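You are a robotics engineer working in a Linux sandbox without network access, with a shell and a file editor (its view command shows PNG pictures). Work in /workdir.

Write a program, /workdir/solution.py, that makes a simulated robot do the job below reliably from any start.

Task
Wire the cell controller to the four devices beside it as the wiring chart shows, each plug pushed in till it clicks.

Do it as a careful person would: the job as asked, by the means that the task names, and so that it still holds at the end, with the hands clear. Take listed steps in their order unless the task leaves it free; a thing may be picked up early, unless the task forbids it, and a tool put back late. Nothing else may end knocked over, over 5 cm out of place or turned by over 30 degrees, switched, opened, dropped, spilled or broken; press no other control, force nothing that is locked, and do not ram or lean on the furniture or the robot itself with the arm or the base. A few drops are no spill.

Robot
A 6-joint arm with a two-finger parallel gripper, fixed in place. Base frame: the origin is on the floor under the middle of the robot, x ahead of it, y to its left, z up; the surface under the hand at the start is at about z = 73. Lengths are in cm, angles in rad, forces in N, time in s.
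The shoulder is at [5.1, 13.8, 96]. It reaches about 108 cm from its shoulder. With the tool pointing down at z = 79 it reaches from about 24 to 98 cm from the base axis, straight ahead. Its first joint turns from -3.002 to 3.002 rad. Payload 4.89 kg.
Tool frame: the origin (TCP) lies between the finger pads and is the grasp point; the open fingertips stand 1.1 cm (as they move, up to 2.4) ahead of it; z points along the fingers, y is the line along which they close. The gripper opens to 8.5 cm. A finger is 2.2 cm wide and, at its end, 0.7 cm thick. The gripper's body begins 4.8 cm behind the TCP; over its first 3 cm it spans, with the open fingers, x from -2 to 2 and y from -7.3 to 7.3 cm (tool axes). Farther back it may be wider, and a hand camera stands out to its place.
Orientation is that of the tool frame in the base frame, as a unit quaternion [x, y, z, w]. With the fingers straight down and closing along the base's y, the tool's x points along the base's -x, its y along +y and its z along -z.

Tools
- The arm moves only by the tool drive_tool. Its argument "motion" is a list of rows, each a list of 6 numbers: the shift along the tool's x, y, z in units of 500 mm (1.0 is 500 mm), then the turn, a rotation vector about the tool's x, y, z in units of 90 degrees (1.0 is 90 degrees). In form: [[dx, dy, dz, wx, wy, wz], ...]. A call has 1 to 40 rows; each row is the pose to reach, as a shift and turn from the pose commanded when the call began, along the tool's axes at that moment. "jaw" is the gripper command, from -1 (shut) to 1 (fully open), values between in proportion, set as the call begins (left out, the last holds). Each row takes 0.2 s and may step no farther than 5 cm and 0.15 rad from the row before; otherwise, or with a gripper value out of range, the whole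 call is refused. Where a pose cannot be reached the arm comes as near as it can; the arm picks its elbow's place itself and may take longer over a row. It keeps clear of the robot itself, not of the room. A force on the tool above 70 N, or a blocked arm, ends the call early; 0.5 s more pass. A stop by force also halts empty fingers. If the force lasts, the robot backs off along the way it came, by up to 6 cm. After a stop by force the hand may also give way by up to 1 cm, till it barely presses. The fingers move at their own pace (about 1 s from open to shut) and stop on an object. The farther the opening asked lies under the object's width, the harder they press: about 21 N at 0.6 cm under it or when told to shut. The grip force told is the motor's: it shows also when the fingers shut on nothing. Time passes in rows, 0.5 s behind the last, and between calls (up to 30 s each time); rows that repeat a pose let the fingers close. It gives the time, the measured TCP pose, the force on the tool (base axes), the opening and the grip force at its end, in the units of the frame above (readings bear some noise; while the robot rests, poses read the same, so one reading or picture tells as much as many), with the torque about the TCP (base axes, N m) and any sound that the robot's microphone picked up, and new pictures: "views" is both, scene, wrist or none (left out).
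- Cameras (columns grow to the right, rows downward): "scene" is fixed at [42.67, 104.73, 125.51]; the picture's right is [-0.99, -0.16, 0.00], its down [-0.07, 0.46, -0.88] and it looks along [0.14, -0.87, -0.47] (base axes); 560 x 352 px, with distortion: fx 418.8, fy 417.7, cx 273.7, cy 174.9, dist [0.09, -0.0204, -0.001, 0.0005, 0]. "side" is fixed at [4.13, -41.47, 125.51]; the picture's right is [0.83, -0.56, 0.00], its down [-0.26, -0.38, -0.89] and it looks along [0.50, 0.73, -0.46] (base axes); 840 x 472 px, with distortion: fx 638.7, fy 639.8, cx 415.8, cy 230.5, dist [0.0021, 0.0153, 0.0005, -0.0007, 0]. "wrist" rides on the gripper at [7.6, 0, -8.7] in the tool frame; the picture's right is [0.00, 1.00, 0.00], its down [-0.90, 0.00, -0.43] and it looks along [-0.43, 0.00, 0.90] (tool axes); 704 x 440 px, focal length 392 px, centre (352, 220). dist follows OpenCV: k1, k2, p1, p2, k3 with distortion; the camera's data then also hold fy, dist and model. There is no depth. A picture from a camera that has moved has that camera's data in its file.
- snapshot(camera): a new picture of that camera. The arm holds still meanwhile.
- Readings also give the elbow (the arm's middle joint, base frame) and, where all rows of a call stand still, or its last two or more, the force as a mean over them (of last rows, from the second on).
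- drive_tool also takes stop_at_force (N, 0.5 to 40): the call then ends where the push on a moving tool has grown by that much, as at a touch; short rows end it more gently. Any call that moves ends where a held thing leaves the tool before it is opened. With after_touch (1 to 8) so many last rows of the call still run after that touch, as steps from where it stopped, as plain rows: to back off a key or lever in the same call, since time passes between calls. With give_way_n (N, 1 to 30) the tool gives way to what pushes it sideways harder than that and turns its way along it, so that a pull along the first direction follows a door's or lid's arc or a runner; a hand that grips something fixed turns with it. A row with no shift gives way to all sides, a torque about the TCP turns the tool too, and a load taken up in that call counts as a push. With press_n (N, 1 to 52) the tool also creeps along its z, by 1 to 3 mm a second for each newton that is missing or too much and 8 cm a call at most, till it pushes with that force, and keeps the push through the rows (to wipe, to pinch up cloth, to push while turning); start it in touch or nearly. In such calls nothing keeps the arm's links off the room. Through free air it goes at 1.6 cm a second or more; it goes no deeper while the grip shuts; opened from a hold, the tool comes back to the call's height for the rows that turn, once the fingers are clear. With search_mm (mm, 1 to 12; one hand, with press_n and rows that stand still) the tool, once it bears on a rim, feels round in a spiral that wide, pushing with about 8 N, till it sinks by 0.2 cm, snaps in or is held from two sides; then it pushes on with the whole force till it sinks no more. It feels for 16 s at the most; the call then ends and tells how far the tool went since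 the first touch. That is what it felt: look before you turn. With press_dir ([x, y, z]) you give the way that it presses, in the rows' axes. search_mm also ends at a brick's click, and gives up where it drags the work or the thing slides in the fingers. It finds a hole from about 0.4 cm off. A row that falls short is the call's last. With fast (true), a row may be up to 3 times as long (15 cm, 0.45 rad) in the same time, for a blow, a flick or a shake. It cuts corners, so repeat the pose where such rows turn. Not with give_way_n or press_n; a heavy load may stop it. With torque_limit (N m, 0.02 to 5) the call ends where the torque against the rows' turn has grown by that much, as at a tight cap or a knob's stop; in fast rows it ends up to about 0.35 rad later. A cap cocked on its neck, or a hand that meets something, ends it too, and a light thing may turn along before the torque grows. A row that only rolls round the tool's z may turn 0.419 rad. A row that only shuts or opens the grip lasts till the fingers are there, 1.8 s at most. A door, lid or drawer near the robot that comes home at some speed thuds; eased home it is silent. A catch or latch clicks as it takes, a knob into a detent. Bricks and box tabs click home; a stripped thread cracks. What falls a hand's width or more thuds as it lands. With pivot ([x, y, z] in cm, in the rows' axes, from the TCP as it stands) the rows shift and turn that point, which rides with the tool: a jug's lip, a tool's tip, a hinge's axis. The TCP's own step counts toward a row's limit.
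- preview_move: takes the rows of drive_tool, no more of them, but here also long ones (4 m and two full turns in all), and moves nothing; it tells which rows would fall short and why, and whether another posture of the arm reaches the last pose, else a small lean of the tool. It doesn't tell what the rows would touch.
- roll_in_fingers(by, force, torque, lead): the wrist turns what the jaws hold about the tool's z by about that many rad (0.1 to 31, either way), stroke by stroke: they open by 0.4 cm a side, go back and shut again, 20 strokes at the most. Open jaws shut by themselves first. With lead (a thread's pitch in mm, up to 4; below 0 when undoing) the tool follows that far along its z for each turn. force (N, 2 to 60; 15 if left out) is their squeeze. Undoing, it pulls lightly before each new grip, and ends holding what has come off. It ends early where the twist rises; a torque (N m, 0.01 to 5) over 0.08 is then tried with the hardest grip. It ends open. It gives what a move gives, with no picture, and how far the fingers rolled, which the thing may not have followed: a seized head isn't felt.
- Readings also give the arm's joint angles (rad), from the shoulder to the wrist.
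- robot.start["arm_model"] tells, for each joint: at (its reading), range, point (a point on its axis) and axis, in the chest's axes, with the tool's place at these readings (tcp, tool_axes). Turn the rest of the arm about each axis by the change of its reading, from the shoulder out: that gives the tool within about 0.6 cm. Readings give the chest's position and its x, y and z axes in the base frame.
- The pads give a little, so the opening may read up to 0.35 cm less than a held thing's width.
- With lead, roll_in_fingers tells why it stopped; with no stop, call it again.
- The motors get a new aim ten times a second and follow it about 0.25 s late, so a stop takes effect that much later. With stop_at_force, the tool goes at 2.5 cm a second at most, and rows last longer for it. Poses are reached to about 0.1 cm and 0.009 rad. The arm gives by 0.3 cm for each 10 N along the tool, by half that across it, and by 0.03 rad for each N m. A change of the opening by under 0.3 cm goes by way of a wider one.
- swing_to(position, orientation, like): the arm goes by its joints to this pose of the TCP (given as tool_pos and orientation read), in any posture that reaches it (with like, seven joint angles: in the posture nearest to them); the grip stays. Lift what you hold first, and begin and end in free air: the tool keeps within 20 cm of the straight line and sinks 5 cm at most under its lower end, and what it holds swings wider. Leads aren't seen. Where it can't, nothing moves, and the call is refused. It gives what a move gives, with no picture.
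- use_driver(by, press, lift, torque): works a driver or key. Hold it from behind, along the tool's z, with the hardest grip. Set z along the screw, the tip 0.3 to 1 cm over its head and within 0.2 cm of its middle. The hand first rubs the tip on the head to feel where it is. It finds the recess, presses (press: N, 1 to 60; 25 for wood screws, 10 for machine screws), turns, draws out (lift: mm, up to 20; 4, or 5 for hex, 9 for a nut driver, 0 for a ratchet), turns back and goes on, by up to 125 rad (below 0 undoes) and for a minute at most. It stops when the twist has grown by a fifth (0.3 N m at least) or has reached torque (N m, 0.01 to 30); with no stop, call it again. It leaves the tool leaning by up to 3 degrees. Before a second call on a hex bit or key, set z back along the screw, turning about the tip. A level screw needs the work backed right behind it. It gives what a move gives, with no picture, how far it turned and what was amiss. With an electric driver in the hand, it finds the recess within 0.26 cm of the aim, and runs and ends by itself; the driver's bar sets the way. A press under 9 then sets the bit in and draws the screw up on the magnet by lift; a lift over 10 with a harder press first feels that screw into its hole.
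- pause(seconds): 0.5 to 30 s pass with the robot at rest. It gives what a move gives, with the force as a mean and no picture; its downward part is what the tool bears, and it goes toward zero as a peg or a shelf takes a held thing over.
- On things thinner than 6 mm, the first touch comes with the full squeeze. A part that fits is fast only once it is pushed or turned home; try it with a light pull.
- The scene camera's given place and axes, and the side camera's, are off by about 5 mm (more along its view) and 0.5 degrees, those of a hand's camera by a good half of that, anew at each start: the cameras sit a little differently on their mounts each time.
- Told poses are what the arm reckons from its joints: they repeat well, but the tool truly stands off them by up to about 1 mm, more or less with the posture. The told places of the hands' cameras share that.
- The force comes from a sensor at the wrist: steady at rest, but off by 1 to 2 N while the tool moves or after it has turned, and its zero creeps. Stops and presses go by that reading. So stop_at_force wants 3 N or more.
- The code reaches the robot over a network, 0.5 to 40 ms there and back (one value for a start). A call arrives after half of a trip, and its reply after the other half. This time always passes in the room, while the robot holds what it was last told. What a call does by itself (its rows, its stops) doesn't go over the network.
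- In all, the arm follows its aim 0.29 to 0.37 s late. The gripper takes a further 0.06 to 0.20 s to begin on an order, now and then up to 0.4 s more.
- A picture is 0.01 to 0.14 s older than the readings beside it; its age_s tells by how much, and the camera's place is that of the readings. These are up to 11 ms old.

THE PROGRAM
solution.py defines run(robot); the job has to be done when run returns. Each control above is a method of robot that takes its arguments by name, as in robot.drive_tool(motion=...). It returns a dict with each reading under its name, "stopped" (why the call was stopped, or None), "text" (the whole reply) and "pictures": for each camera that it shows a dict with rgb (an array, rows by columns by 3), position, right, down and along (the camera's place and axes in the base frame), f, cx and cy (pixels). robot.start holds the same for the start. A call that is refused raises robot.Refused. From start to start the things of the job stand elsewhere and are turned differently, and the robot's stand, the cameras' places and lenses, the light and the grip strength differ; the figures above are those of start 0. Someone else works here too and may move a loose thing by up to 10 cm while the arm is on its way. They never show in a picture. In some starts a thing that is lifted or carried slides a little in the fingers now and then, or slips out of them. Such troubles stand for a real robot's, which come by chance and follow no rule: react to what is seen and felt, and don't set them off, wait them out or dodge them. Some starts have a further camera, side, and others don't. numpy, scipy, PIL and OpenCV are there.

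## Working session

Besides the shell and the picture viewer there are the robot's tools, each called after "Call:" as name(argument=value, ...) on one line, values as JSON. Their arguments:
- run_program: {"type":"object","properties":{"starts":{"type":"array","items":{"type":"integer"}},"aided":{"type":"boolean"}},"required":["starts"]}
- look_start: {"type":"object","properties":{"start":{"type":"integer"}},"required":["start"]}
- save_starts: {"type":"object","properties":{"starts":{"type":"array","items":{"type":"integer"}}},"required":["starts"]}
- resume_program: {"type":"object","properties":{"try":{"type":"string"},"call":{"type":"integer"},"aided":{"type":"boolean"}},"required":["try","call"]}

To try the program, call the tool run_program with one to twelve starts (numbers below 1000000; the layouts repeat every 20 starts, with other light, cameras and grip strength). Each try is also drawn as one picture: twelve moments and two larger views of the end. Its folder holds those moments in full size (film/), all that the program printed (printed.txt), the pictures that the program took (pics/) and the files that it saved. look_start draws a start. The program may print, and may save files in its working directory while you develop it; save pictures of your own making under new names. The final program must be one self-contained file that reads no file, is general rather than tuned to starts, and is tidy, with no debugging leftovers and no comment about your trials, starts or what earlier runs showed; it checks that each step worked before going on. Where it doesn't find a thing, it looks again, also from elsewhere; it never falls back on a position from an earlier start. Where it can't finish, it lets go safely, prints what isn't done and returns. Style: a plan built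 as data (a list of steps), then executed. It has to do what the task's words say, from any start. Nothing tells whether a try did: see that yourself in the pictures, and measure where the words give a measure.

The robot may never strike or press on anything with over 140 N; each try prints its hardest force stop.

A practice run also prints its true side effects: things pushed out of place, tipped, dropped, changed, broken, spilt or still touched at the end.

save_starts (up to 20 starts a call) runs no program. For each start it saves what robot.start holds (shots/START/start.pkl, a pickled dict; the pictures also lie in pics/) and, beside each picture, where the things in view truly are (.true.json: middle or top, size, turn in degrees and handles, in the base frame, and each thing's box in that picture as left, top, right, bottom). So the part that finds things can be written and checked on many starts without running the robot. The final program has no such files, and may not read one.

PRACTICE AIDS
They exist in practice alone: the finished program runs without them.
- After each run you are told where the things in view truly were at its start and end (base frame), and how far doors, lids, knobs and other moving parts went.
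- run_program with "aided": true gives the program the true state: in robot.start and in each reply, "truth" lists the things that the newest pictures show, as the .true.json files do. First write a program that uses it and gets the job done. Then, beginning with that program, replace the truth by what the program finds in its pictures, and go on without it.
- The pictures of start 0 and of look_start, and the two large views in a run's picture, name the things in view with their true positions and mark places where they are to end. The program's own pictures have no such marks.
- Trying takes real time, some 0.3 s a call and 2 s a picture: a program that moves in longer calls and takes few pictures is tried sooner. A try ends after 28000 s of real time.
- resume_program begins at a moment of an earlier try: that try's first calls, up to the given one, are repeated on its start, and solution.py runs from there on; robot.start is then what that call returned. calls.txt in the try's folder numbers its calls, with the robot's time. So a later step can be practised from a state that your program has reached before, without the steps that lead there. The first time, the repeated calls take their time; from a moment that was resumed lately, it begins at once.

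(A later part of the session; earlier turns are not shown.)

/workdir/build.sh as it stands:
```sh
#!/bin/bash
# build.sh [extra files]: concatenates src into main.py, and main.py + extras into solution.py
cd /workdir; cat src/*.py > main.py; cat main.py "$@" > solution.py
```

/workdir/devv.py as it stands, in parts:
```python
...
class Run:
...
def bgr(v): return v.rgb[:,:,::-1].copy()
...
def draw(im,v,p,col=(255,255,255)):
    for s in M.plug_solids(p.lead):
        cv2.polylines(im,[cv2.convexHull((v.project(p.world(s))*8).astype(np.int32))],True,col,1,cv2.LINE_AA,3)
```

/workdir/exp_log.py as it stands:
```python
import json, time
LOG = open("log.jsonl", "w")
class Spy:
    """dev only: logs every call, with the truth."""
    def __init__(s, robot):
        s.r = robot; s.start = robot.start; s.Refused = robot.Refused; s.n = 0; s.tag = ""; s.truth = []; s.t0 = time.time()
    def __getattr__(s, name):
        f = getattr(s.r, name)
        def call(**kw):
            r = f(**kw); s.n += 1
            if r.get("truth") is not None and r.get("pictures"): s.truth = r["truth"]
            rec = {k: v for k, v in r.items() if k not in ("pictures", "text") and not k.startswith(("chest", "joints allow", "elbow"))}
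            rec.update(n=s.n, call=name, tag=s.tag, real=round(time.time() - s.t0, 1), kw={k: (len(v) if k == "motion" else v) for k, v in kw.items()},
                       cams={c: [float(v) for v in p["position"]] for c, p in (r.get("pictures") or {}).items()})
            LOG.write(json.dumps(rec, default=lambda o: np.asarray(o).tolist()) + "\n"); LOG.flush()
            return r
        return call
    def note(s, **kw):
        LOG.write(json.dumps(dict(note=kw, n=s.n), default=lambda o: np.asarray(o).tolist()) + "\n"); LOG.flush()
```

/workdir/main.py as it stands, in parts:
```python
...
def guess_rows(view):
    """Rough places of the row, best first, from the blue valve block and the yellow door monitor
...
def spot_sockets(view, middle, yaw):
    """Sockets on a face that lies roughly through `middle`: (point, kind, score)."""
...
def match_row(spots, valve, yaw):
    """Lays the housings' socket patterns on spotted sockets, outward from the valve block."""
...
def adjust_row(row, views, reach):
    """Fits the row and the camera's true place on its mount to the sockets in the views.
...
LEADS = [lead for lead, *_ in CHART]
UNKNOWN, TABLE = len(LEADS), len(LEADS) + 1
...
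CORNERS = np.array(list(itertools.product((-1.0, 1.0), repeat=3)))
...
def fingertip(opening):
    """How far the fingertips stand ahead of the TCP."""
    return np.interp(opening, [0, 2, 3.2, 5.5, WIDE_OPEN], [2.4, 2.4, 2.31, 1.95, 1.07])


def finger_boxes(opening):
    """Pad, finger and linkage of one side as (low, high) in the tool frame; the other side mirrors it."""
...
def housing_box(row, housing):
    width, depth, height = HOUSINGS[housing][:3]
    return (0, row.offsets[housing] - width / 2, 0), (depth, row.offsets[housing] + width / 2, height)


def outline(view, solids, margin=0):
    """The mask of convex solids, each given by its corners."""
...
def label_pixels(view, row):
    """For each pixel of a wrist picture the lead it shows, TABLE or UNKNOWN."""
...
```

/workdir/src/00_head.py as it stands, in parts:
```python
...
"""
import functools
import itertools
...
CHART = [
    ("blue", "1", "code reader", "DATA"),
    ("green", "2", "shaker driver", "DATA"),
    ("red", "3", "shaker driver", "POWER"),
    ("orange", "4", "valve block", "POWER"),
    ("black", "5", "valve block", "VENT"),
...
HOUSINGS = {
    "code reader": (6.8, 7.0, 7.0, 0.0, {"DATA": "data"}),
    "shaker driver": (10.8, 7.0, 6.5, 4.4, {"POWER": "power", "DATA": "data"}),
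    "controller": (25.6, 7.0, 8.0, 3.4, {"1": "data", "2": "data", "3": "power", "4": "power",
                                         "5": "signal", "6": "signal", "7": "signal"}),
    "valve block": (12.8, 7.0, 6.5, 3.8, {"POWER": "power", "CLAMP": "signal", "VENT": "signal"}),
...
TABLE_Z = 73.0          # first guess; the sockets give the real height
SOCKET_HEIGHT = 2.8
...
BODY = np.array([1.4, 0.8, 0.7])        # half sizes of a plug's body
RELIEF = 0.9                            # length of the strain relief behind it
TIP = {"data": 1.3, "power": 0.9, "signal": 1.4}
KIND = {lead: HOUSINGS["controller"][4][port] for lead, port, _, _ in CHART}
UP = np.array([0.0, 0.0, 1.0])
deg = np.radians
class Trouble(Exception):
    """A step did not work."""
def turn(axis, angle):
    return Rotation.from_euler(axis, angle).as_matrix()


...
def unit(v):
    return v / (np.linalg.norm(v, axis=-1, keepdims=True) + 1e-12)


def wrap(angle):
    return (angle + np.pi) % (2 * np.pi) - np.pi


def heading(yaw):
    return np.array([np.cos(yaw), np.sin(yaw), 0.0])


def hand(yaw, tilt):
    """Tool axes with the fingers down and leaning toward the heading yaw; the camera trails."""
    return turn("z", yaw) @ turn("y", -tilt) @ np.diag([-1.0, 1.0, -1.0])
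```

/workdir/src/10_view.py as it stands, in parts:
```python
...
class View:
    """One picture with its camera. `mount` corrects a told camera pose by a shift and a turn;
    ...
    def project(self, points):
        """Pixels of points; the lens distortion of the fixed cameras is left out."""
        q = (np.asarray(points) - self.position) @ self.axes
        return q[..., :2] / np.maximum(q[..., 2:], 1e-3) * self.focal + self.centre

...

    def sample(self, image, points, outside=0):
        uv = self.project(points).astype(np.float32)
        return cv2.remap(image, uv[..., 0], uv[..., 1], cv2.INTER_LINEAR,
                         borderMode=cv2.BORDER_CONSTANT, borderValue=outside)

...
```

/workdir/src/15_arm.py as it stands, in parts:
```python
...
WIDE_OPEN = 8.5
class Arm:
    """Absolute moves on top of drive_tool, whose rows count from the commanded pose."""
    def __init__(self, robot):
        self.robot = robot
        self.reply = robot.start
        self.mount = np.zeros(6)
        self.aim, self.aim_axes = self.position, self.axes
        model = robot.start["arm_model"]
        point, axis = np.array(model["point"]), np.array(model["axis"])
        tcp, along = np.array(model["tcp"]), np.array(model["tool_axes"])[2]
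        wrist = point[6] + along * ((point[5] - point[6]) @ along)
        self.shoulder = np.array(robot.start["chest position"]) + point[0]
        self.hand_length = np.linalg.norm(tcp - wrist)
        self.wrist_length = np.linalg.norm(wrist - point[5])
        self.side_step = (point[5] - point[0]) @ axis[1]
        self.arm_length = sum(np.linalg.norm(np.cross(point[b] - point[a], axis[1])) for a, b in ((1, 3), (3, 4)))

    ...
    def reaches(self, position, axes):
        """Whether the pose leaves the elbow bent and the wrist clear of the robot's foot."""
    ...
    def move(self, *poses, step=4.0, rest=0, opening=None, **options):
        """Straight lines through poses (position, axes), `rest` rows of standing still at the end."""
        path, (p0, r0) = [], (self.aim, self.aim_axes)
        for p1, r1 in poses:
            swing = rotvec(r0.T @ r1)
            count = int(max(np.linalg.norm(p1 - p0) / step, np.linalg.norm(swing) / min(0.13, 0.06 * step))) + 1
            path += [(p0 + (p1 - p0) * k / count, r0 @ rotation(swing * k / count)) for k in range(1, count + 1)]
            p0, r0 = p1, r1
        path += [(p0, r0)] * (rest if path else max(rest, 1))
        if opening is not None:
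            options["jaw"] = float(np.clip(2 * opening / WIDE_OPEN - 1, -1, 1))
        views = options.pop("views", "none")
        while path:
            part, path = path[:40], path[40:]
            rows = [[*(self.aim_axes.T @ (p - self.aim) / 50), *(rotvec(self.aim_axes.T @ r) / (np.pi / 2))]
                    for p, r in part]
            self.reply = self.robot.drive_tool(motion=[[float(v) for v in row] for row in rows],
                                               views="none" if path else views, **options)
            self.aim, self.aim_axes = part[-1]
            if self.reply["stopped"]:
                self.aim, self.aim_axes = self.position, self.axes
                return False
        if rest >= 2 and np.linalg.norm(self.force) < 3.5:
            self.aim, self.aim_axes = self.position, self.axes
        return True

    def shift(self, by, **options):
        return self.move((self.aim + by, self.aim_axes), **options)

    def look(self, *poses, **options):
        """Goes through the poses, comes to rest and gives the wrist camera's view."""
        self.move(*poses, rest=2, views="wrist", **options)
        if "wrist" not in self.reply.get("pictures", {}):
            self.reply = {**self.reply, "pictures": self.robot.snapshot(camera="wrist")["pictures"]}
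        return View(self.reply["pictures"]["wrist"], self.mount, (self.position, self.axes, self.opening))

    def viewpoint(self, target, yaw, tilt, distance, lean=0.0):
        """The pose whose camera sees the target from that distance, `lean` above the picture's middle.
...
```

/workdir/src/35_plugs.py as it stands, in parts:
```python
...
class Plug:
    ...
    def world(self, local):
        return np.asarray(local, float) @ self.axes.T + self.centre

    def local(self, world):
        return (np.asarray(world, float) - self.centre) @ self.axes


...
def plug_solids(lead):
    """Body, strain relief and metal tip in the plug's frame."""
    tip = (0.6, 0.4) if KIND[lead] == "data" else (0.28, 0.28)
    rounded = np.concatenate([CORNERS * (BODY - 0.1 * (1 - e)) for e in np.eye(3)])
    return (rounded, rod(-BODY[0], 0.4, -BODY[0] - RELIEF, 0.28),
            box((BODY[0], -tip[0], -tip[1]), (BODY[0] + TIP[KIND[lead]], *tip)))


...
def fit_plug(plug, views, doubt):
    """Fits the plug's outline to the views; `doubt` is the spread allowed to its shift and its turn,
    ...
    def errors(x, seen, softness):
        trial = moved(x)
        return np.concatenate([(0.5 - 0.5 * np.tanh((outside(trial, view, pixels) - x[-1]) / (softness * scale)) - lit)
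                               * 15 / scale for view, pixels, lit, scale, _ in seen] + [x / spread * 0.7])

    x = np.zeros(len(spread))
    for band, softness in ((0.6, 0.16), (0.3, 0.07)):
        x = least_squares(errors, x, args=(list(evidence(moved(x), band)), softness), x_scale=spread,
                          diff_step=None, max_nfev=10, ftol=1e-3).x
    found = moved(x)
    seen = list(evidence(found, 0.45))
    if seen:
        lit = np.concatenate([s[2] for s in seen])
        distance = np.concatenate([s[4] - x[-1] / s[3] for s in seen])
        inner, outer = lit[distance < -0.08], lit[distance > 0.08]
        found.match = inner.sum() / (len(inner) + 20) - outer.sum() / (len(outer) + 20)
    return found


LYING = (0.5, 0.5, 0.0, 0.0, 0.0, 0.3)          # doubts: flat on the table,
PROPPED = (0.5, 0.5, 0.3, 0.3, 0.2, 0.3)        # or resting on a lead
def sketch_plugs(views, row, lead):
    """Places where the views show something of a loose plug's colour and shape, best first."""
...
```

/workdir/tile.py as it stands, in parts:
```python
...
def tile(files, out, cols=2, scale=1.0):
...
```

```bash
cd /workdir && cat >> src/35_plugs.py <<'E'
def without(views, lead, solids):
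    """The views with the lead's colour blanked where the solids are."""
    blanked = [copy.copy(view) for view in views]
    for view in blanked:
        covered = outline(view, solids, 3) & (view.labels == LEADS.index(lead))
        view.labels = np.where(covered, UNKNOWN, view.labels)
    return blanked


def solids_of(plugs):
    return [plug.world(solid) for plug in plugs for solid in plug_solids(plug.lead)]


def find_plugs(views, row, lead, count):
    """Up to `count` loose plugs of the lead, fitted to the views."""
    plugs = []
    for _ in range(count):
        rest = without(views, lead, solids_of(plugs))
        sketches = [s for s in sketch_plugs(rest, row, lead)[:2] if s.match > 0.45]
        fits = []
        for sketch, swing in itertools.product(sketches, (0, deg(20), -deg(20), np.pi)):
            if not fits or max(f.match for f in fits) < 0.93:
                fits.append(fit_plug(Plug(lead, sketch.centre, sketch.axes @ turn("z", swing)), rest, LYING))
        if fits:
            plugs.append(max(fits, key=lambda f: f.match))
    for k in list(range(len(plugs))) * 2:
        rest = without(views, lead, solids_of(plugs[:k] + plugs[k + 1:]))
        plugs[k] = fit_plug(plugs[k], rest, LYING)
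    return [plug for plug in plugs if plug.match > 0.75]


E
sed -i 's/^import functools/import copy\nimport functools/' src/00_head.py
python - <<'E'
s=open('/workdir/src/35_plugs.py').read()
s=s.replace("s[4] - x[-1] / s[3] for s in seen","s[4] - np.clip(x[-1], -1, 1.5) / s[3] for s in seen").replace("diff_step=None, ","")
open('/workdir/src/35_plugs.py','w').write(s)
s=open('/workdir/src/15_arm.py').read()
s=s.replace('''        self.mount = np.zeros(6)
''','''        self.mount = np.zeros(6)
        self.heard = ""
''').replace('''            self.aim, self.aim_axes = part[-1]
''','''            self.aim, self.aim_axes = part[-1]
            self.heard += f" {self.reply.get('heard') or ''}"
''')
open('/workdir/src/15_arm.py','w').write(s)
E
cat > src/40_clutter.py <<'E'
# ---------------------------------------------------------------- cables

CABLE_STEP = 0.5


def trace_cable(plug, views, row):
    """Points along the cable behind a plug, as far as it can be followed, and how clearly each shows."""
    own = LEADS.index(plug.lead)
    maps = [cv2.GaussianBlur(np.float32(v.labels == own) - np.float32(v.labels == TABLE), (0, 0), 1.5) for v in views]
    bends = np.array(list(itertools.product(deg([-21, -14, -7, 0, 7, 14, 21]), deg([-12, -5, 0, 5, 12]))))
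    paths = plug.world([[[-BODY[0] - RELIEF, 0, 0]]])
    angles, gains = np.array([[plug.yaw + np.pi, -plug.axes[2, 0]]]), np.ones((1, 1))
    scores = np.zeros(1)
    for _ in range(26):
        yaw, pitch = np.moveaxis(angles[:, None] + bends, -1, 0)
        ends = paths[:, None, -1] + CABLE_STEP * np.stack(
            [np.cos(yaw) * np.cos(pitch), np.sin(yaw) * np.cos(pitch), np.sin(pitch)], -1)
        ends[..., 2] = np.maximum(ends[..., 2], row.origin[2] + 0.15)
        shown = np.array([view.sample(image, ends) for view, image in zip(views, maps)])
        gain = 0.7 * shown.mean(0) + 0.3 * np.minimum(shown.min(0), 0.5) / 0.5
        total = scores[:, None] + gain - 1.5 * np.sum(bends ** 2, 1) - 0.2 * pitch ** 2
        order = np.argsort(-total.ravel())
        firsts = np.unique(np.round(ends.reshape(-1, 3)[order] / 0.1), axis=0, return_index=True)[1]
        path, bend = np.unravel_index(order[np.sort(firsts)[:80]], total.shape)
        paths = np.concatenate([paths[path], ends[path, bend][:, None]], 1)
        gains = np.c_[gains[path], gain[path, bend]]
        angles, scores = np.c_[yaw[path, bend], pitch[path, bend]], total[path, bend]
    end = np.argmax(np.cumsum(gains[0] - 0.1)) + 1
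    return paths[0, :end], gains[0, :end]


def find_clutter(views, row, plug, cable):
    """Points near a plug that other plugs and cables may take up: no view shows the table behind them,
    and two views show the same lead there."""
    tube = [np.concatenate([a + 0.22 * CORNERS, b + 0.22 * CORNERS]) for a, b in itertools.pairwise(cable)]
    views = without(views, plug.lead, solids_of([plug]) + tube)
    near = row.local(np.r_[[plug.centre], cable])
    low, high = near.min(0) - 7, near.max(0) + 7
    x, y = np.meshgrid(np.arange(low[0], min(high[0], 0), 0.2), np.arange(low[1], high[1], 0.2))
    found = []
    for z in np.arange(0.15, 5.2, 0.2):
        points = row.world(np.stack([x, y, np.full_like(x, z)], -1))
        labels = np.array([view.sample(view.labels, points, UNKNOWN, cv2.INTER_NEAREST) for view in views])
        agree = np.max([np.sum(labels == k, 0) for k in range(UNKNOWN)], 0)
        found.append(points[(agree >= 2) & ~np.any(labels == TABLE, 0)])
    return np.concatenate(found)


E
python - <<'E'
s=open('/workdir/src/10_view.py').read()
s=s.replace("def sample(self, image, points, outside=0):","def sample(self, image, points, outside=0, method=cv2.INTER_LINEAR):").replace("uv[..., 1], cv2.INTER_LINEAR,\n                         borderMode","uv[..., 1], method, borderMode")
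open('/workdir/src/10_view.py','w').write(s)
E
cat > src/45_grips.py <<'E'
# ---------------------------------------------------------------- grips

FINGER_HALF_WIDTH = 1.1
TILT = deg(14)      # lets the knuckles pass the housings when a plug is pushed home


@dataclass
class Grip:
    use: str            # "wire" the plug, "shift" it to a better place, or "pull" it out by its cable
    tip: np.ndarray     # between the fingertips
    yaw: float
    tilt: float
    opening: float
    draw: np.ndarray    # the level move that frees the plug, once it is held
    cost: float

    def pose(self, back=0.0):
        axes = hand(self.yaw, self.tilt)
        return self.tip - (fingertip(0) + back) * axes[:, 2], axes


def fill(low, high, spacing=0.5):
    sides = [np.linspace(a, b, int((b - a) / spacing) + 2) for a, b in zip(low, high)]
    return np.stack(np.meshgrid(*sides), -1).reshape(-1, 3)


@functools.cache
def hand_points(opening):
    fingers = np.concatenate([fill(*b) for b in finger_boxes(opening)])
    return np.concatenate([fingers, fingers * [1, -1, 1], fill((-4, -4, -25), (4, 4, -6.6), 2),
                           fill((4, -4.5, -12), (10, 4.5, -7), 2)])


def hand_fits(row, seated, position, axes, opening):
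    """Whether the hand stays clear of the housings, the chart behind them and the seated plugs."""
    points = row.local(hand_points(opening) @ axes.T + position)
    boxes = [housing_box(row, housing) for housing in HOUSINGS] + [((6, -99, 0), (99, 99, 99))]
    boxes += [(row.local(plug.centre) - BODY - [0.5, 0, 0], row.local(plug.centre) + BODY) for plug in seated]
    return not any(np.all((points > np.subtract(low, 0.2)) & (points < np.add(high, 0.2)), 1).any()
                   for low, high in boxes)


def crowding(clutter, tip, axes, opening):
    """How much clutter the fingers would land on or shut in; a cable right through them gives some 40."""
    x, y, z = np.abs((clutter - tip) @ axes[:, 0]), np.abs((clutter - tip) @ axes[:, 1]), (clutter - tip) @ axes[:, 2]
    depth = np.min([FINGER_HALF_WIDTH - x, opening / 2 + 0.45 - y, -3 * z], 0)
    return np.sum(np.clip(1 + depth / 0.45, 0, 1) ** 2)


def crowding_around(clutter, centre, yaw):
    """How much clutter there is where a plug would lie and the fingers would take it."""
    u, v, _ = ((clutter - centre) @ turn("z", yaw)).T
    depth = np.maximum(np.minimum(1.9 - np.abs(u + 0.5), 2.0 - np.abs(v)), np.minimum(2.9 - np.abs(u), 0.9 - np.abs(v)))
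    return np.sum(np.clip(1 + depth / 0.8, 0, 1) ** 2)


def free_spot(clutter, row, near):
    """Where to lay a plug down, pointing at the faces, close to a given place."""
    x, y = row.local(near)[:2]
    spots = row.world([[min(x, -6) + dx, y + dy, BODY[2]] for dx in np.arange(-5, 3.1) for dy in np.arange(-4, 4.1)
                       if -22 < min(x, -6) + dx <= -6 or dx == 0])
    return min(spots, key=lambda s: crowding_around(clutter, s, row.yaw) + 2 * np.linalg.norm(s - near))


def possible_grips(plug, cable, clear, clutter, row, fits, least_tilt):
    """Ways to take hold of a plug. `fits(grip)` tells whether the arm can take that pose."""
    table = row.origin[2]

    def settle(use, point, yaw, tilt, opening, floor):
        while tilt < deg(42):
            grip = Grip(use, np.r_[point[:2], floor + FINGER_HALF_WIDTH * np.sin(tilt)], yaw, tilt, opening, 0 * UP, 0)
            if fits(grip):
                grip.cost = crowding(clutter, grip.tip, grip.pose()[1], opening)
                return [grip]
            tilt += deg(4)
        return []

    def facing(yaw):
        return [y for y in (yaw, yaw + np.pi) if abs(wrap(y - row.yaw)) < deg(105)]

    u, v, height = ((clutter - plug.centre) @ turn("z", plug.yaw)).T
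    front = BODY[0] + TIP[KIND[plug.lead]]
    for along, opening, lean, yaw in itertools.product((-0.3, 0.0, -0.7, -1.1, 0.6, 1.2, -1.7), (2.7, 2.2),
                                                       (0, deg(12)), facing(plug.yaw)):
        use = "wire" if -1.2 < along <= 0 and yaw == plug.yaw else "shift"
        point = plug.world([along, 0, 0])
        tilt = lean + (least_tilt if use == "wire" else deg(6))
        for grip in settle(use, point, yaw, tilt, opening, max(point[2] - 0.5, table + 0.2)):
            above = u[(u > along) & (u < front + 0.2) & (np.abs(v) < 1.0) & (height > 0.3)]
            if len(above) > 4:
                grip.draw = -(front + 0.4 - np.percentile(above, 5)) * heading(plug.yaw)
            grip.cost += (abs(along + 0.3) + (2.7 - opening) + 2 * lean + 0.3 * np.linalg.norm(grip.draw)
                          + (4 if use == "shift" else 0))
            yield grip

    for k in range(2, len(cable) - 2):
        away = unit((cable[k + 2] - cable[k - 2]) * [1, 1, 0])
        if clear[k - 1:k + 2].min() < 0.5:
            continue
        length = BODY[0] + RELIEF + k * CABLE_STEP
        for yaw in facing(np.arctan2(-away[1], -away[0])):
            for grip in settle("pull", cable[k], yaw, deg(4), 1.4, max(cable[k, 2] - 0.7, table + 0.05)):
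                def trouble(draw):
                    swept = sum(crowding(clutter, grip.tip + s * draw, grip.pose()[1], 0.5) for s in (0.33, 0.67, 1))
                    lands = grip.tip + draw - length * unit(draw)
                    return 0.03 * swept + 0.05 * crowding_around(clutter, lands, np.arctan2(-draw[1], -draw[0]))

                swings = [(turn("z", s) @ away * (length + more), abs(s) + 0.2 * more)
                          for s in deg([0, -20, 20, -40, 40]) for more in (0, 2)]
                grip.draw, extra = min(((d, trouble(d) + c) for d, c in swings), key=lambda pair: pair[1])
                grip.cost += 3 + 0.2 * length + extra
                yield grip


E
cat > src/50_job.py <<'E'
# ---------------------------------------------------------------- the job

CARRY_HEIGHT = 5.5      # of a held plug, over the seated ones
TRIES = 9


def sockets_of(lead):
    port, device, name = next(line[1:] for line in CHART if line[0] == lead)
    return ("controller", port), (device, name)


class Job:
    def __init__(self, robot):
        self.robot, self.arm = robot, Arm(robot)
        self.row = None
        self.seated = {}        # socket -> lead
        self.places = {}        # lead -> where its loose plugs were last seen
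        self.held = None        # the plug in the fingers, in the tool frame
        self.spot = None        # where that plug can be laid down

    # ---- finding the housings

    def survey(self):
        """Finds the sockets, and with them the wrist camera's true place."""
        tried = []
        for _, valve, yaw in self.row_guesses():
            if all(np.linalg.norm(valve - other) > 4 for other in tried):
                tried.append(valve)
                if self.measure_row(valve, yaw):
                    return
        raise Trouble("the controller and the devices were not found")

    def row_guesses(self):
        arm = self.arm
        views = [View(picture) for picture in self.robot.start["pictures"].values()]
        yield from sorted((guess for view in views for guess in guess_rows(view)), key=lambda g: -g[0])[:2]
        for bearing in deg([0, -30, 30, 60, -60]):
            pose = arm.viewpoint(65 * heading(bearing) + TABLE_Z * UP, bearing, deg(15), 58)
            yield from guess_rows(arm.look(*self.overhead(pose), opening=WIDE_OPEN))[:1]

    def measure_row(self, valve, yaw):
        arm, views, spots = self.arm, [], []
        for along in (8, 42, 25):
            middle = valve + along * heading(yaw + np.pi / 2) + SOCKET_HEIGHT * UP
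            views.append(arm.look(*self.overhead(arm.viewpoint(middle, yaw, deg(20), 38)), opening=WIDE_OPEN))
            spots += spot_sockets(views[-1], middle, yaw)
            row = match_row(spots, valve, yaw)
            if row is not None:
                break
        else:
            return False
        left, right = row.offsets["code reader"] - 5, row.offsets["door monitor"] + 5
        for y, swing, tilt, distance in ((left, 25, 28, 22), (14, -20, 10, 22), (0, 0, 32, 20),
                                         (-14, 25, 10, 22), (right, -25, 28, 22)):
            target = row.world([0, y, SOCKET_HEIGHT])
            views.append(arm.look(arm.viewpoint(target, row.yaw + deg(swing), deg(tilt), distance)))
        row, mount, sightings = adjust_row(row, views, 0.8)
        if min(sightings.values()) == 0 or sum(sightings.values()) < 20:
            return False
        self.row, arm.mount = row, mount
        return True

    def overhead(self, pose):
        """A way to a pose that rises first and sinks last."""
        top = max(pose[0][2], self.arm.aim[2])
        return [(np.r_[self.arm.aim[:2], top], self.arm.aim_axes), (np.r_[pose[0][:2], top], pose[1]), pose]

    # ---- finding the plugs

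    def seat(self, socket, gap=0.0):
        """The plug as it sits in a socket, or stands off from that by a gap."""
        lead = next(lead for lead in LEADS if socket in sockets_of(lead))
        return Plug(lead, self.row.socket(*socket) - (BODY[0] + gap) * heading(self.row.yaw), self.row.axes)

    def see(self, *poses, **options):
        view = self.arm.look(*poses, **options)
        view.labels = label_pixels(view, self.row)
        return view

    def see_from_above(self, target, tilt, distance, aside=0.0):
        row = self.row
        x, y = row.local(target)[:2]
        pose = self.arm.viewpoint(row.world([min(x, -5), y + aside, 0]), row.yaw, deg(tilt), distance, deg(10))
        rise = max(row.origin[2] + 12.5 - self.arm.aim[2], 0)
        if rise > 0:
            self.arm.shift(rise * UP)
        return self.see(pose, opening=WIDE_OPEN)

    def loose_only(self, views, lead):
        return without(views, lead, solids_of(self.seat(s) for s in sockets_of(lead) if s in self.seated))

    def scan(self, x=-10.0):
        """Notes where all loose plugs lie."""
        ys = np.array([-33, -11, 11, 33]) * (1 if self.row.local(self.arm.aim)[1] < 0 else -1)
        views = [self.see_from_above(self.row.world([x, y, 0]), 0, 34) for y in ys]
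        for lead in LEADS:
            self.note_places(views, lead)

    def note_places(self, views, lead):
        count = sum(socket not in self.seated for socket in sockets_of(lead))
        plugs = [p for p in sketch_plugs(self.loose_only(views, lead), self.row, lead) if p.match > 0.55][:count]
        if plugs:
            self.places[lead] = [plug.centre for plug in plugs]
        return len(plugs)

    def locate(self, lead):
        """Looks for the lead's loose plugs where they were, then over the whole table."""
        count = sum(socket not in self.seated for socket in sockets_of(lead))
        if lead in self.places:
            view = self.see_from_above(np.mean(self.places.pop(lead), 0), 0, 30)
            if self.note_places([view], lead) == count:
                return self.places[lead]
        for x in (-10, -23):
            self.scan(x)
            if lead in self.places:
                return self.places[lead]
        raise Trouble(f"no loose {lead} plug in sight")

    def next_end(self, lead, places):
        """Which plug goes to which socket now: left to left, without passing over the other plug."""
        def y(point):
            return self.row.local(point)[1]

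        sockets = sorted((s for s in sockets_of(lead) if s not in self.seated), key=lambda s: y(self.row.socket(*s)))
        ys = [y(self.row.socket(*s)) for s in sockets]
        places = sorted(places, key=y)
        if len(places) < 2:
            return places[0], sockets[int(np.argmin(np.abs(np.array(ys) - y(places[0]))))]
        room = [y(places[1]) - ys[0], ys[1] - y(places[0])]
        k = int(np.argmin(room) if min(room) > 5 else np.argmax(room))
        return places[k], sockets[k]

    def inspect(self, lead, place):
        """The plug near a place, with three views of it."""
        behind = place - 3.5 * heading(self.row.yaw)
        views = [self.see_from_above(behind, *how) for how in ((-8, 25, 8), (14, 27, 0), (-8, 25, -8))]
        count = sum(socket not in self.seated for socket in sockets_of(lead))
        loose = self.loose_only(views, lead)
        plugs = sorted(find_plugs(loose, self.row, lead, count), key=lambda p: np.linalg.norm(p.centre - place))
        if not plugs or np.linalg.norm(plugs[0].centre - place) > 3:
            raise Trouble(f"the {lead} plug is not where it was")
        return plugs[0], plugs[1:], views

    # ---- taking hold

    def least_tilt(self, socket):
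        tilt, front = TILT, self.seat(socket).centre
        while tilt < deg(38) and not all(
                self.arm.reaches(front + rise * UP - fingertip(0) * hand(self.row.yaw, tilt)[:, 2], hand(self.row.yaw, tilt))
                for rise in (0, 4)):
            tilt += deg(2)
        return tilt

    def choose_grip(self, plug, views, socket, failed):
        row, seated = self.row, [self.seat(s) for s in self.seated]
        cable, clear = trace_cable(plug, views, row)
        clutter = np.concatenate([find_clutter(views, row, plug, cable)]
                                 + [p.world(fill(-BODY, BODY, 0.3)) for p in seated])

        def fits(grip):
            return (all(self.arm.reaches(*grip.pose(back)) for back in (0, 5, 10))
                    and hand_fits(row, seated, *grip.pose(), grip.opening))

        grips = list(possible_grips(plug, cable, clear, clutter, row, fits, self.least_tilt(socket)))
        if not grips:
            raise Trouble(f"the {plug.lead} plug lies where the fingers can't get at it")
        grip = min(grips, key=lambda g: g.cost + 8 * sum(np.linalg.norm(g.tip - tip) < 0.9 for tip in failed))
        self.spot = free_spot(clutter, row, plug.centre + grip.draw)
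        return grip

    def take(self, plug, others, views, grip):
        """Checks that the plug is still there, shuts the fingers on it and draws it out from under any cable."""
        arm, lead = self.arm, plug.lead
        view = self.see(grip.pose(10), grip.pose(5), opening=grip.opening)
        views = without(self.loose_only(views + [view], lead), lead, solids_of(others))
        if grip.use != "pull":
            if fit_plug(plug, views[-1:], (0.1, 0.1, 0, 0, 0, 0.03)).match < 0.5:
                raise Trouble(f"the {lead} plug has moved")
            closer = settle_plug(plug, views, self.row)
            grip.tip = grip.tip + (closer.centre - plug.centre) * [1, 1, 0.7]
            grip.yaw += wrap(closer.yaw - plug.yaw)
            plug = closer
        arm.move(grip.pose(3), step=2)
        arm.move(grip.pose(), step=1, stop_at_force=6, rest=1)
        if np.linalg.norm(arm.position - grip.pose()[0]) > 0.45:
            raise Trouble(f"the fingers met something beside the {lead} plug")
        arm.move(opening=0, rest=2)
        low, high = (0.08, 0.7) if grip.use == "pull" else (1.3, 1.72) if grip.use == "wire" else (0.45, 1.72)
        if not low < arm.opening < high:
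            raise Trouble(f"the fingers shut to {arm.opening:.2f} cm at the {lead} plug")
        if grip.use != "pull":
            forward = unit(arm.axes.T @ plug.axes[:, 0] * [1, 0, 1])
            across = np.array([0, np.sign(np.cos(plug.yaw - grip.yaw)), 0])
            self.held = Plug(lead, arm.axes.T @ (plug.centre - arm.position) * [1, 0, 1],
                             np.stack([forward, across, np.cross(forward, across)], 1))
        if grip.draw.any():
            arm.move((arm.aim + 0.15 * UP, arm.aim_axes), (arm.aim + 0.15 * UP + grip.draw, arm.aim_axes),
                     step=1, stop_at_force=6)

    def in_hand(self):
        """The held plug in the base frame."""
        return Plug(self.held.lead, self.arm.position + self.arm.axes @ self.held.centre, self.arm.axes @ self.held.axes)

    def holding(self, centre, axes):
        """The tool's pose that puts the held plug there."""
        tool = axes @ self.held.axes.T
        return centre - tool @ self.held.centre, tool

    def lift(self):
        arm = self.arm
        width = arm.opening
        arm.shift((self.row.origin[2] + CARRY_HEIGHT - self.in_hand().centre[2]) * UP, step=2)
        self.check_hold(width)

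    def check_hold(self, width):
        if self.arm.opening < width - 0.25:
            lead, self.held = self.held.lead, None
            raise Trouble(f"the {lead} plug slipped out")

    def let_go(self):
        """Lays a held plug down, pointing at the faces as far as the wrist allows, and lifts the hand."""
        arm, row = self.arm, self.row
        if self.held is not None and arm.opening > 0.4:
            plug = self.in_hand()
            hand_yaw = wrap(np.arctan2(-arm.axes[0, 1], arm.axes[1, 1]) - row.yaw)
            swing = turn("z", np.clip(wrap(row.yaw - plug.yaw), -deg(80) - hand_yaw, deg(80) - hand_yaw))
            clear = plug.centre - max(row.local(plug.centre)[0] + 5.5, 0) * heading(row.yaw)
            high = (row.origin[2] + CARRY_HEIGHT) * UP
            arm.move(self.holding(clear, plug.axes), self.holding(clear * [1, 1, 0] + high, plug.axes),
                     self.holding(self.spot * [1, 1, 0] + high, swing @ plug.axes), step=2)
            arm.move(self.holding(self.spot + 0.05 * UP, swing @ plug.axes), step=1, stop_at_force=4)
        self.held = None
        if arm.opening < 2.1:
            arm.move(opening=arm.opening + 0.9, rest=2)
        rise = row.origin[2] + 8.5 - arm.aim[2]
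        if rise > 0:
            arm.shift(-rise / -arm.aim_axes[2, 2] * arm.aim_axes[:, 2], step=2)

    # ---- plugging in

    def carry(self, socket):
        """Brings the held plug before the socket and checks how it sits in the fingers."""
        arm, row = self.arm, self.row
        width, plug = arm.opening, self.in_hand()
        x, y = row.local(plug.centre)[:2]
        goal = row.local(row.socket(*socket))[1]
        path = [self.holding(row.world([min(x, -6), y, CARRY_HEIGHT]), plug.axes),
                self.holding(row.world([-9.5, goal, CARRY_HEIGHT]), row.axes)]
        arrived = arm.move(*path, step=2, stop_at_force=7)
        self.check_hold(width)
        if not arrived:
            raise Trouble(f"the {plug.lead} lead is caught")
        self.see()
        self.check_hold(width)

    def push_in(self, socket):
        arm, row = self.arm, self.row
        lead, forward = self.held.lead, heading(row.yaw)
        tip = TIP[KIND[lead]]

        def pose(gap, rise=0.0):
            return self.holding(self.seat(socket, gap).centre + rise * UP, row.axes)

        def gap():
            return -row.local(self.in_hand().centre)[0] - BODY[0]

        arm.move(pose(tip + 1.3, CARRY_HEIGHT - SOCKET_HEIGHT), pose(tip + 1.3), step=2)
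        arm.move(pose(tip + 0.5), step=0.5, rest=2)
        arm.heard = ""
        arm.move(pose(tip - 0.55), step=0.3, rest=2)
        if gap() > tip - 0.22:
            arm.move(pose(tip + 0.15), step=0.4, rest=1)
            arm.move(rest=3, press_n=13, press_dir=[float(v) for v in arm.aim_axes.T @ forward], search_mm=5)
            arm.aim, arm.aim_axes = arm.position, arm.axes
            if gap() > tip - 0.22 and "snap" not in arm.heard:
                raise Trouble(f"the {lead} plug did not find its socket")
        for _ in range(6):
            if "snap" in arm.heard or -arm.force @ forward > 26:
                break
            arm.shift(max(0.25, (arm.position - arm.aim) @ forward + gap() + 0.35) * forward, step=0.3, rest=1)
        if "snap" not in arm.heard:
            raise Trouble(f"the {lead} plug did not click")
        arm.shift(0.15 * forward, rest=1)
        arm.move((arm.position, arm.axes), step=0.4)
        self.seated[socket], self.held = lead, None

    def connect(self, lead):
        """Plugs in one end of the lead."""
        failed = []
        for _ in range(TRIES):
            try:
                place, socket = self.next_end(lead, self.locate(lead))
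                plug, others, views = self.inspect(lead, place)
                grip = self.choose_grip(plug, views, socket, failed)
                failed.append(grip.tip)
                self.take(plug, others, views, grip)
                self.places[lead] = [plug.centre + grip.draw] + [p.centre for p in others]
                if grip.use == "wire":
                    self.lift()
                    self.carry(socket)
                    self.push_in(socket)
                    self.places[lead] = [p.centre for p in others] or [plug.centre]
                    return
            except Trouble as trouble:
                print(f"{trouble}; trying again")
            finally:
                self.let_go()
        raise Trouble(f"an end of the {lead} lead could not be plugged in")


E
cat >> src/35_plugs.py <<'E'
def settle_plug(plug, views, row):
    """The best fit of a plug: flat on the table, unless the views clearly show it propped up."""
    flat = fit_plug(Plug(plug.lead, np.r_[plug.centre[:2], row.origin[2] + BODY[2]], turn("z", plug.yaw)), views, LYING)
    propped = fit_plug(flat, views, PROPPED)
    return propped if propped.centre[2] - flat.centre[2] > 0.15 and propped.match > flat.match - 0.01 else flat


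E
cat > src/90_run.py <<'E'
PLAN = [("survey",), ("scan",)] + [("connect", lead) for lead in LEADS for _ in range(2)] + [("scan",)]


def run(robot):
    job = Job(robot)
    for step, *arguments in PLAN:
        try:
            getattr(job, step)(*arguments)
        except Trouble as trouble:
            print(trouble)
            if job.row is None:
                return
E
cat > exp_dev.py <<'E'
import traceback
def _wrap(name):
    f = getattr(Job, name)
    def g(self, *a, **k):
        spy = self.robot; old = spy.tag
        spy.tag = (a[0] if name == "connect" else (old.split() or [""])[0] + " " + name)
        try:
            out = f(self, *a, **k)
            if name == "survey": spy.note(row=[self.row.origin, self.row.yaw, self.row.offsets], mount=self.arm.mount)
            if name == "choose_grip":
                p = a[0]; spy.note(grip=vars(out), plug=vars(p), socket=a[2], seated=list(self.seated), failed=a[3])
                print(spy.n, p.lead, a[2][1], self.row.local(p.centre)[:2].round(1), round(np.degrees(wrap(p.yaw - self.row.yaw))), f"m{p.match:.2f}", out.use,
                      f"a{p.local(out.tip)[0]:.1f} t{np.degrees(out.tilt):.0f} o{out.opening} d{np.linalg.norm(out.draw):.1f} c{out.cost:.1f}")
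            if name == "take" and self.held is not None: spy.note(held=vars(self.held))
            return out
        except Trouble as t:
            if not hasattr(t, "seen"): t.seen = 1; spy.note(trouble=str(t)); print(spy.n, end=" ! ")
            raise
        finally:
            spy.tag = old
    setattr(Job, name, g)
for _n in "survey scan locate inspect choose_grip take lift carry push_in let_go connect check park reseat".split():
    if hasattr(Job, _n): _wrap(_n)
_run = run
def run(robot):
    spy = Spy(robot)
    try: _run(spy)
    except Exception: traceback.print_exc(file=__import__("sys").stdout)
    print("END real", round(time.time() - spy.t0), "calls", spy.n)
E
./build.sh exp_log.py exp_dev.py
cat > t_grip.py <<'E'
from devv import *
import time,sys
R=Run('006_start4'); ims=[]
for n,lead in ((28,'green'),(88,'black'),(98,'black'),(110,'yellow')):
    vs=[R.view(n),R.view(n+1)]
    t0=time.time(); P=M.find_plugs(vs,R.row,lead,2); t1=time.time()
    im=bgr(vs[0])
    for p in P:
        draw(im,vs[0],p); cab,clear=M.trace_cable(p,vs,R.row); t2=time.time(); cl=M.find_clutter(vs,R.row,p,cab); t3=time.time()
        for q in vs[0].project(cab): cv2.circle(im,tuple(int(x) for x in q),1,(255,255,255),-1)
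        G=sorted(M.possible_grips(p,cab,clear,cl,R.row,lambda g:M.hand_fits(R.row,[],*g.pose(),g.opening),M.TILT),key=lambda g:g.cost); t4=time.time()
        print(lead,round(p.match,2),len(cab),len(cl),[(g.use,round(p.local(g.tip)[0],1),round(g.cost,1)) for g in G[:2]],np.round([t1-t0,t2-t1,t3-t2,t4-t3],1)); M.free_spot(cl,R.row,p.centre); M.settle_plug(p,vs,R.row); t1=time.time()
    ims.append(im)
tile(ims,'v/a.png',2)
E
python t_grip.py
```

```text
green 0.98 12 3788 [('pull', np.float64(-3.3), np.float64(4.3)), ('shift', np.float64(-1.7), np.float64(91.7))] [1.4 0.1 0.  0. ]
green 0.98 12 5721 [('pull', np.float64(-3.2), np.float64(4.1)), ('pull', np.float64(-3.7), np.float64(4.2))] [1.7 0.1 0.  0. ]
black 0.95 27 5533 [('wire', np.float64(-0.7), np.float64(1.2)), ('wire', np.float64(-1.1), np.float64(1.3))] [0.8 0.1 0.  0.2]
black 0.97 27 7359 [('pull', np.float64(-4.7), np.float64(354.7)), ('pull', np.float64(-4.3), np.float64(381.2))] [1.2 0.1 0.  0.1]
black 0.86 1 4449 [('shift', np.float64(1.2), np.float64(110.7)), ('shift', np.float64(1.2), np.float64(128.5))] [0.8 0.1 0.  0. ]
yellow 0.99 17 19536 [('pull', np.float64(-3.3), np.float64(4.1)), ('pull', np.float64(-5.3), np.float64(4.1))] [0.5 0.1 0.  0.3]
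yellow 0.99 20 24377 [('pull', np.float64(-9.7), np.float64(5.4)), ('pull', np.float64(-10.2), np.float64(5.5))] [1.  0.1 0.  0.3]
```

View /workdir/v/a.png

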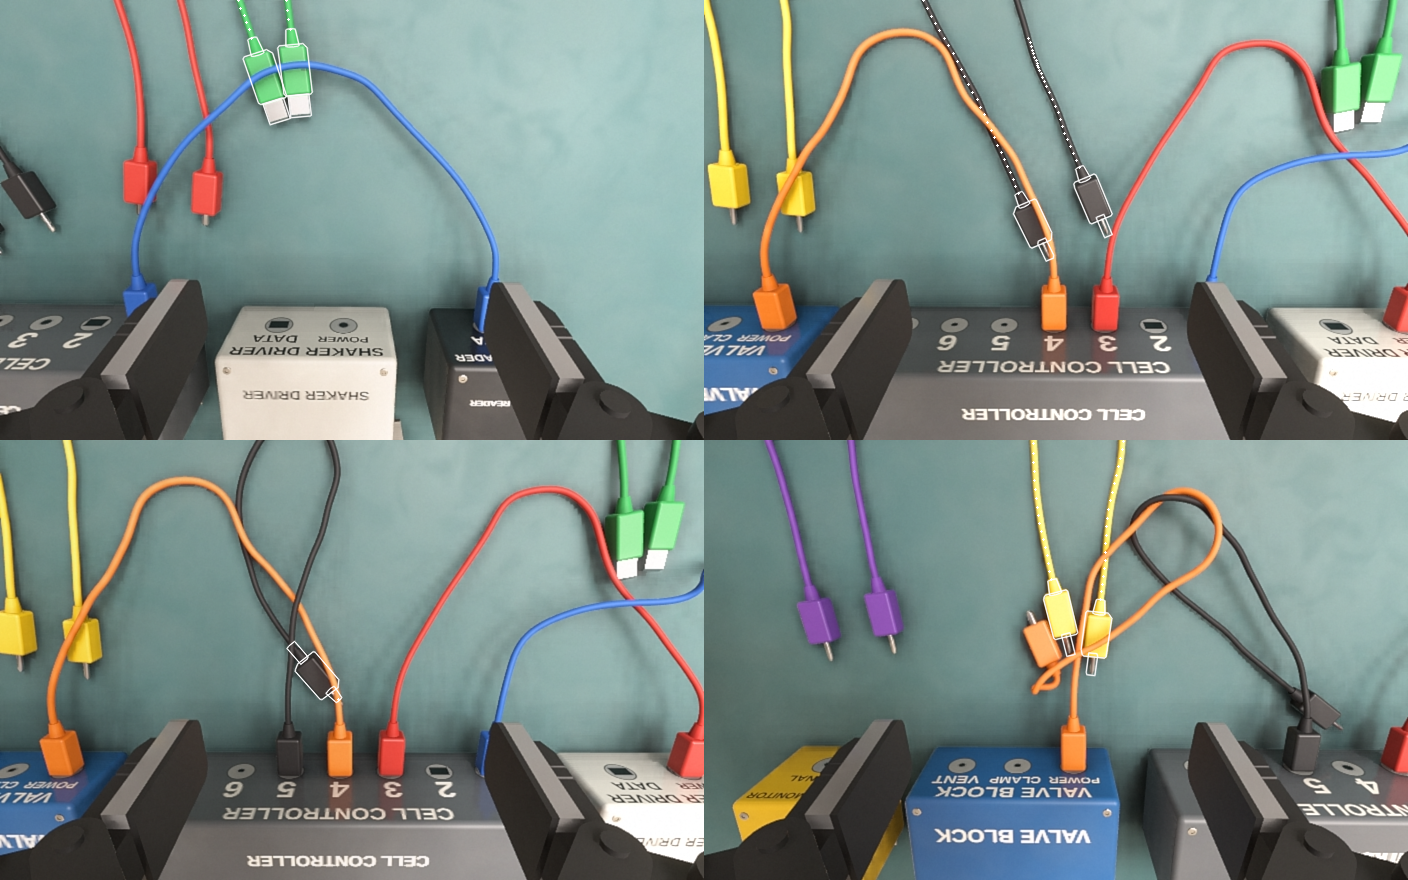

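```bash
cd /workdir && python - <<'E'
s=open('/workdir/src/35_plugs.py').read()
old=s[s.index("def find_plugs"):s.index("def settle_plug")]
new='''def find_plugs(views, row, lead, count):
    """Up to `count` loose plugs of the lead, fitted to the views. The cable tells back from front."""
    def merit(plug):
        return plug.match + 0.05 * trace_cable(plug, views, row, 6)[1].sum()

    plugs = []
    for _ in range(count):
        rest = without(views, lead, solids_of(plugs))
        sketches = [s for s in sketch_plugs(rest, row, lead)[:2] if s.match > 0.45]
        fits = []
        for sketch, swing in itertools.product(sketches, (0, np.pi, deg(20), -deg(20))):
            if not fits or max(f[0] for f in fits) < 1.2:
                plug = fit_plug(Plug(lead, sketch.centre, sketch.axes @ turn("z", swing)), rest, LYING)
                fits.append((merit(plug), plug))
        if fits:
            plugs.append(max(fits, key=lambda f: f[0])[1])
    for k in list(range(len(plugs))) * len(plugs):
        rest = without(views, lead, solids_of(plugs[:k] + plugs[k + 1:]))
        plugs[k] = fit_plug(plugs[k], rest, LYING)
    return [plug for plug in plugs if plug.match > 0.75]


'''
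open('/workdir/src/35_plugs.py','w').write(s.replace(old,new))
s=open('/workdir/src/40_clutter.py').read()
s=s.replace("def trace_cable(plug, views, row):","def trace_cable(plug, views, row, steps=30):").replace("range(26)","range(steps)")
open('/workdir/src/40_clutter.py','w').write(s)
E
./build.sh exp_log.py exp_dev.py && python t_grip.py | cut -c1-150
```

```text
green 0.98 12 3788 [('pull', np.float64(-3.3), np.float64(4.3)), ('shift', np.float64(-1.7), np.float64(91.7))] [1.4 0.1 0.  0. ]
green 0.98 12 5721 [('pull', np.float64(-3.2), np.float64(4.1)), ('pull', np.float64(-3.7), np.float64(4.2))] [1.8 0.1 0.  0. ]
black 0.95 31 5544 [('wire', np.float64(-0.7), np.float64(1.3)), ('wire', np.float64(-1.1), np.float64(1.4))] [0.7 0.1 0.  0.2]
black 0.97 27 7359 [('pull', np.float64(-4.7), np.float64(354.7)), ('pull', np.float64(-4.3), np.float64(381.2))] [1.2 0.1 0.  0.1]
black 0.84 31 4169 [('pull', np.float64(-5.7), np.float64(5.8)), ('pull', np.float64(-6.0), np.float64(6.0))] [0.8 0.1 0.  0.2]
yellow 0.99 17 19536 [('pull', np.float64(-3.3), np.float64(4.1)), ('pull', np.float64(-5.3), np.float64(4.1))] [0.5 0.1 0.  0.2]
yellow 0.99 20 24384 [('pull', np.float64(-9.7), np.float64(5.4)), ('pull', np.float64(-10.2), np.float64(5.5))] [1.  0.1 0.  0.3]
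```

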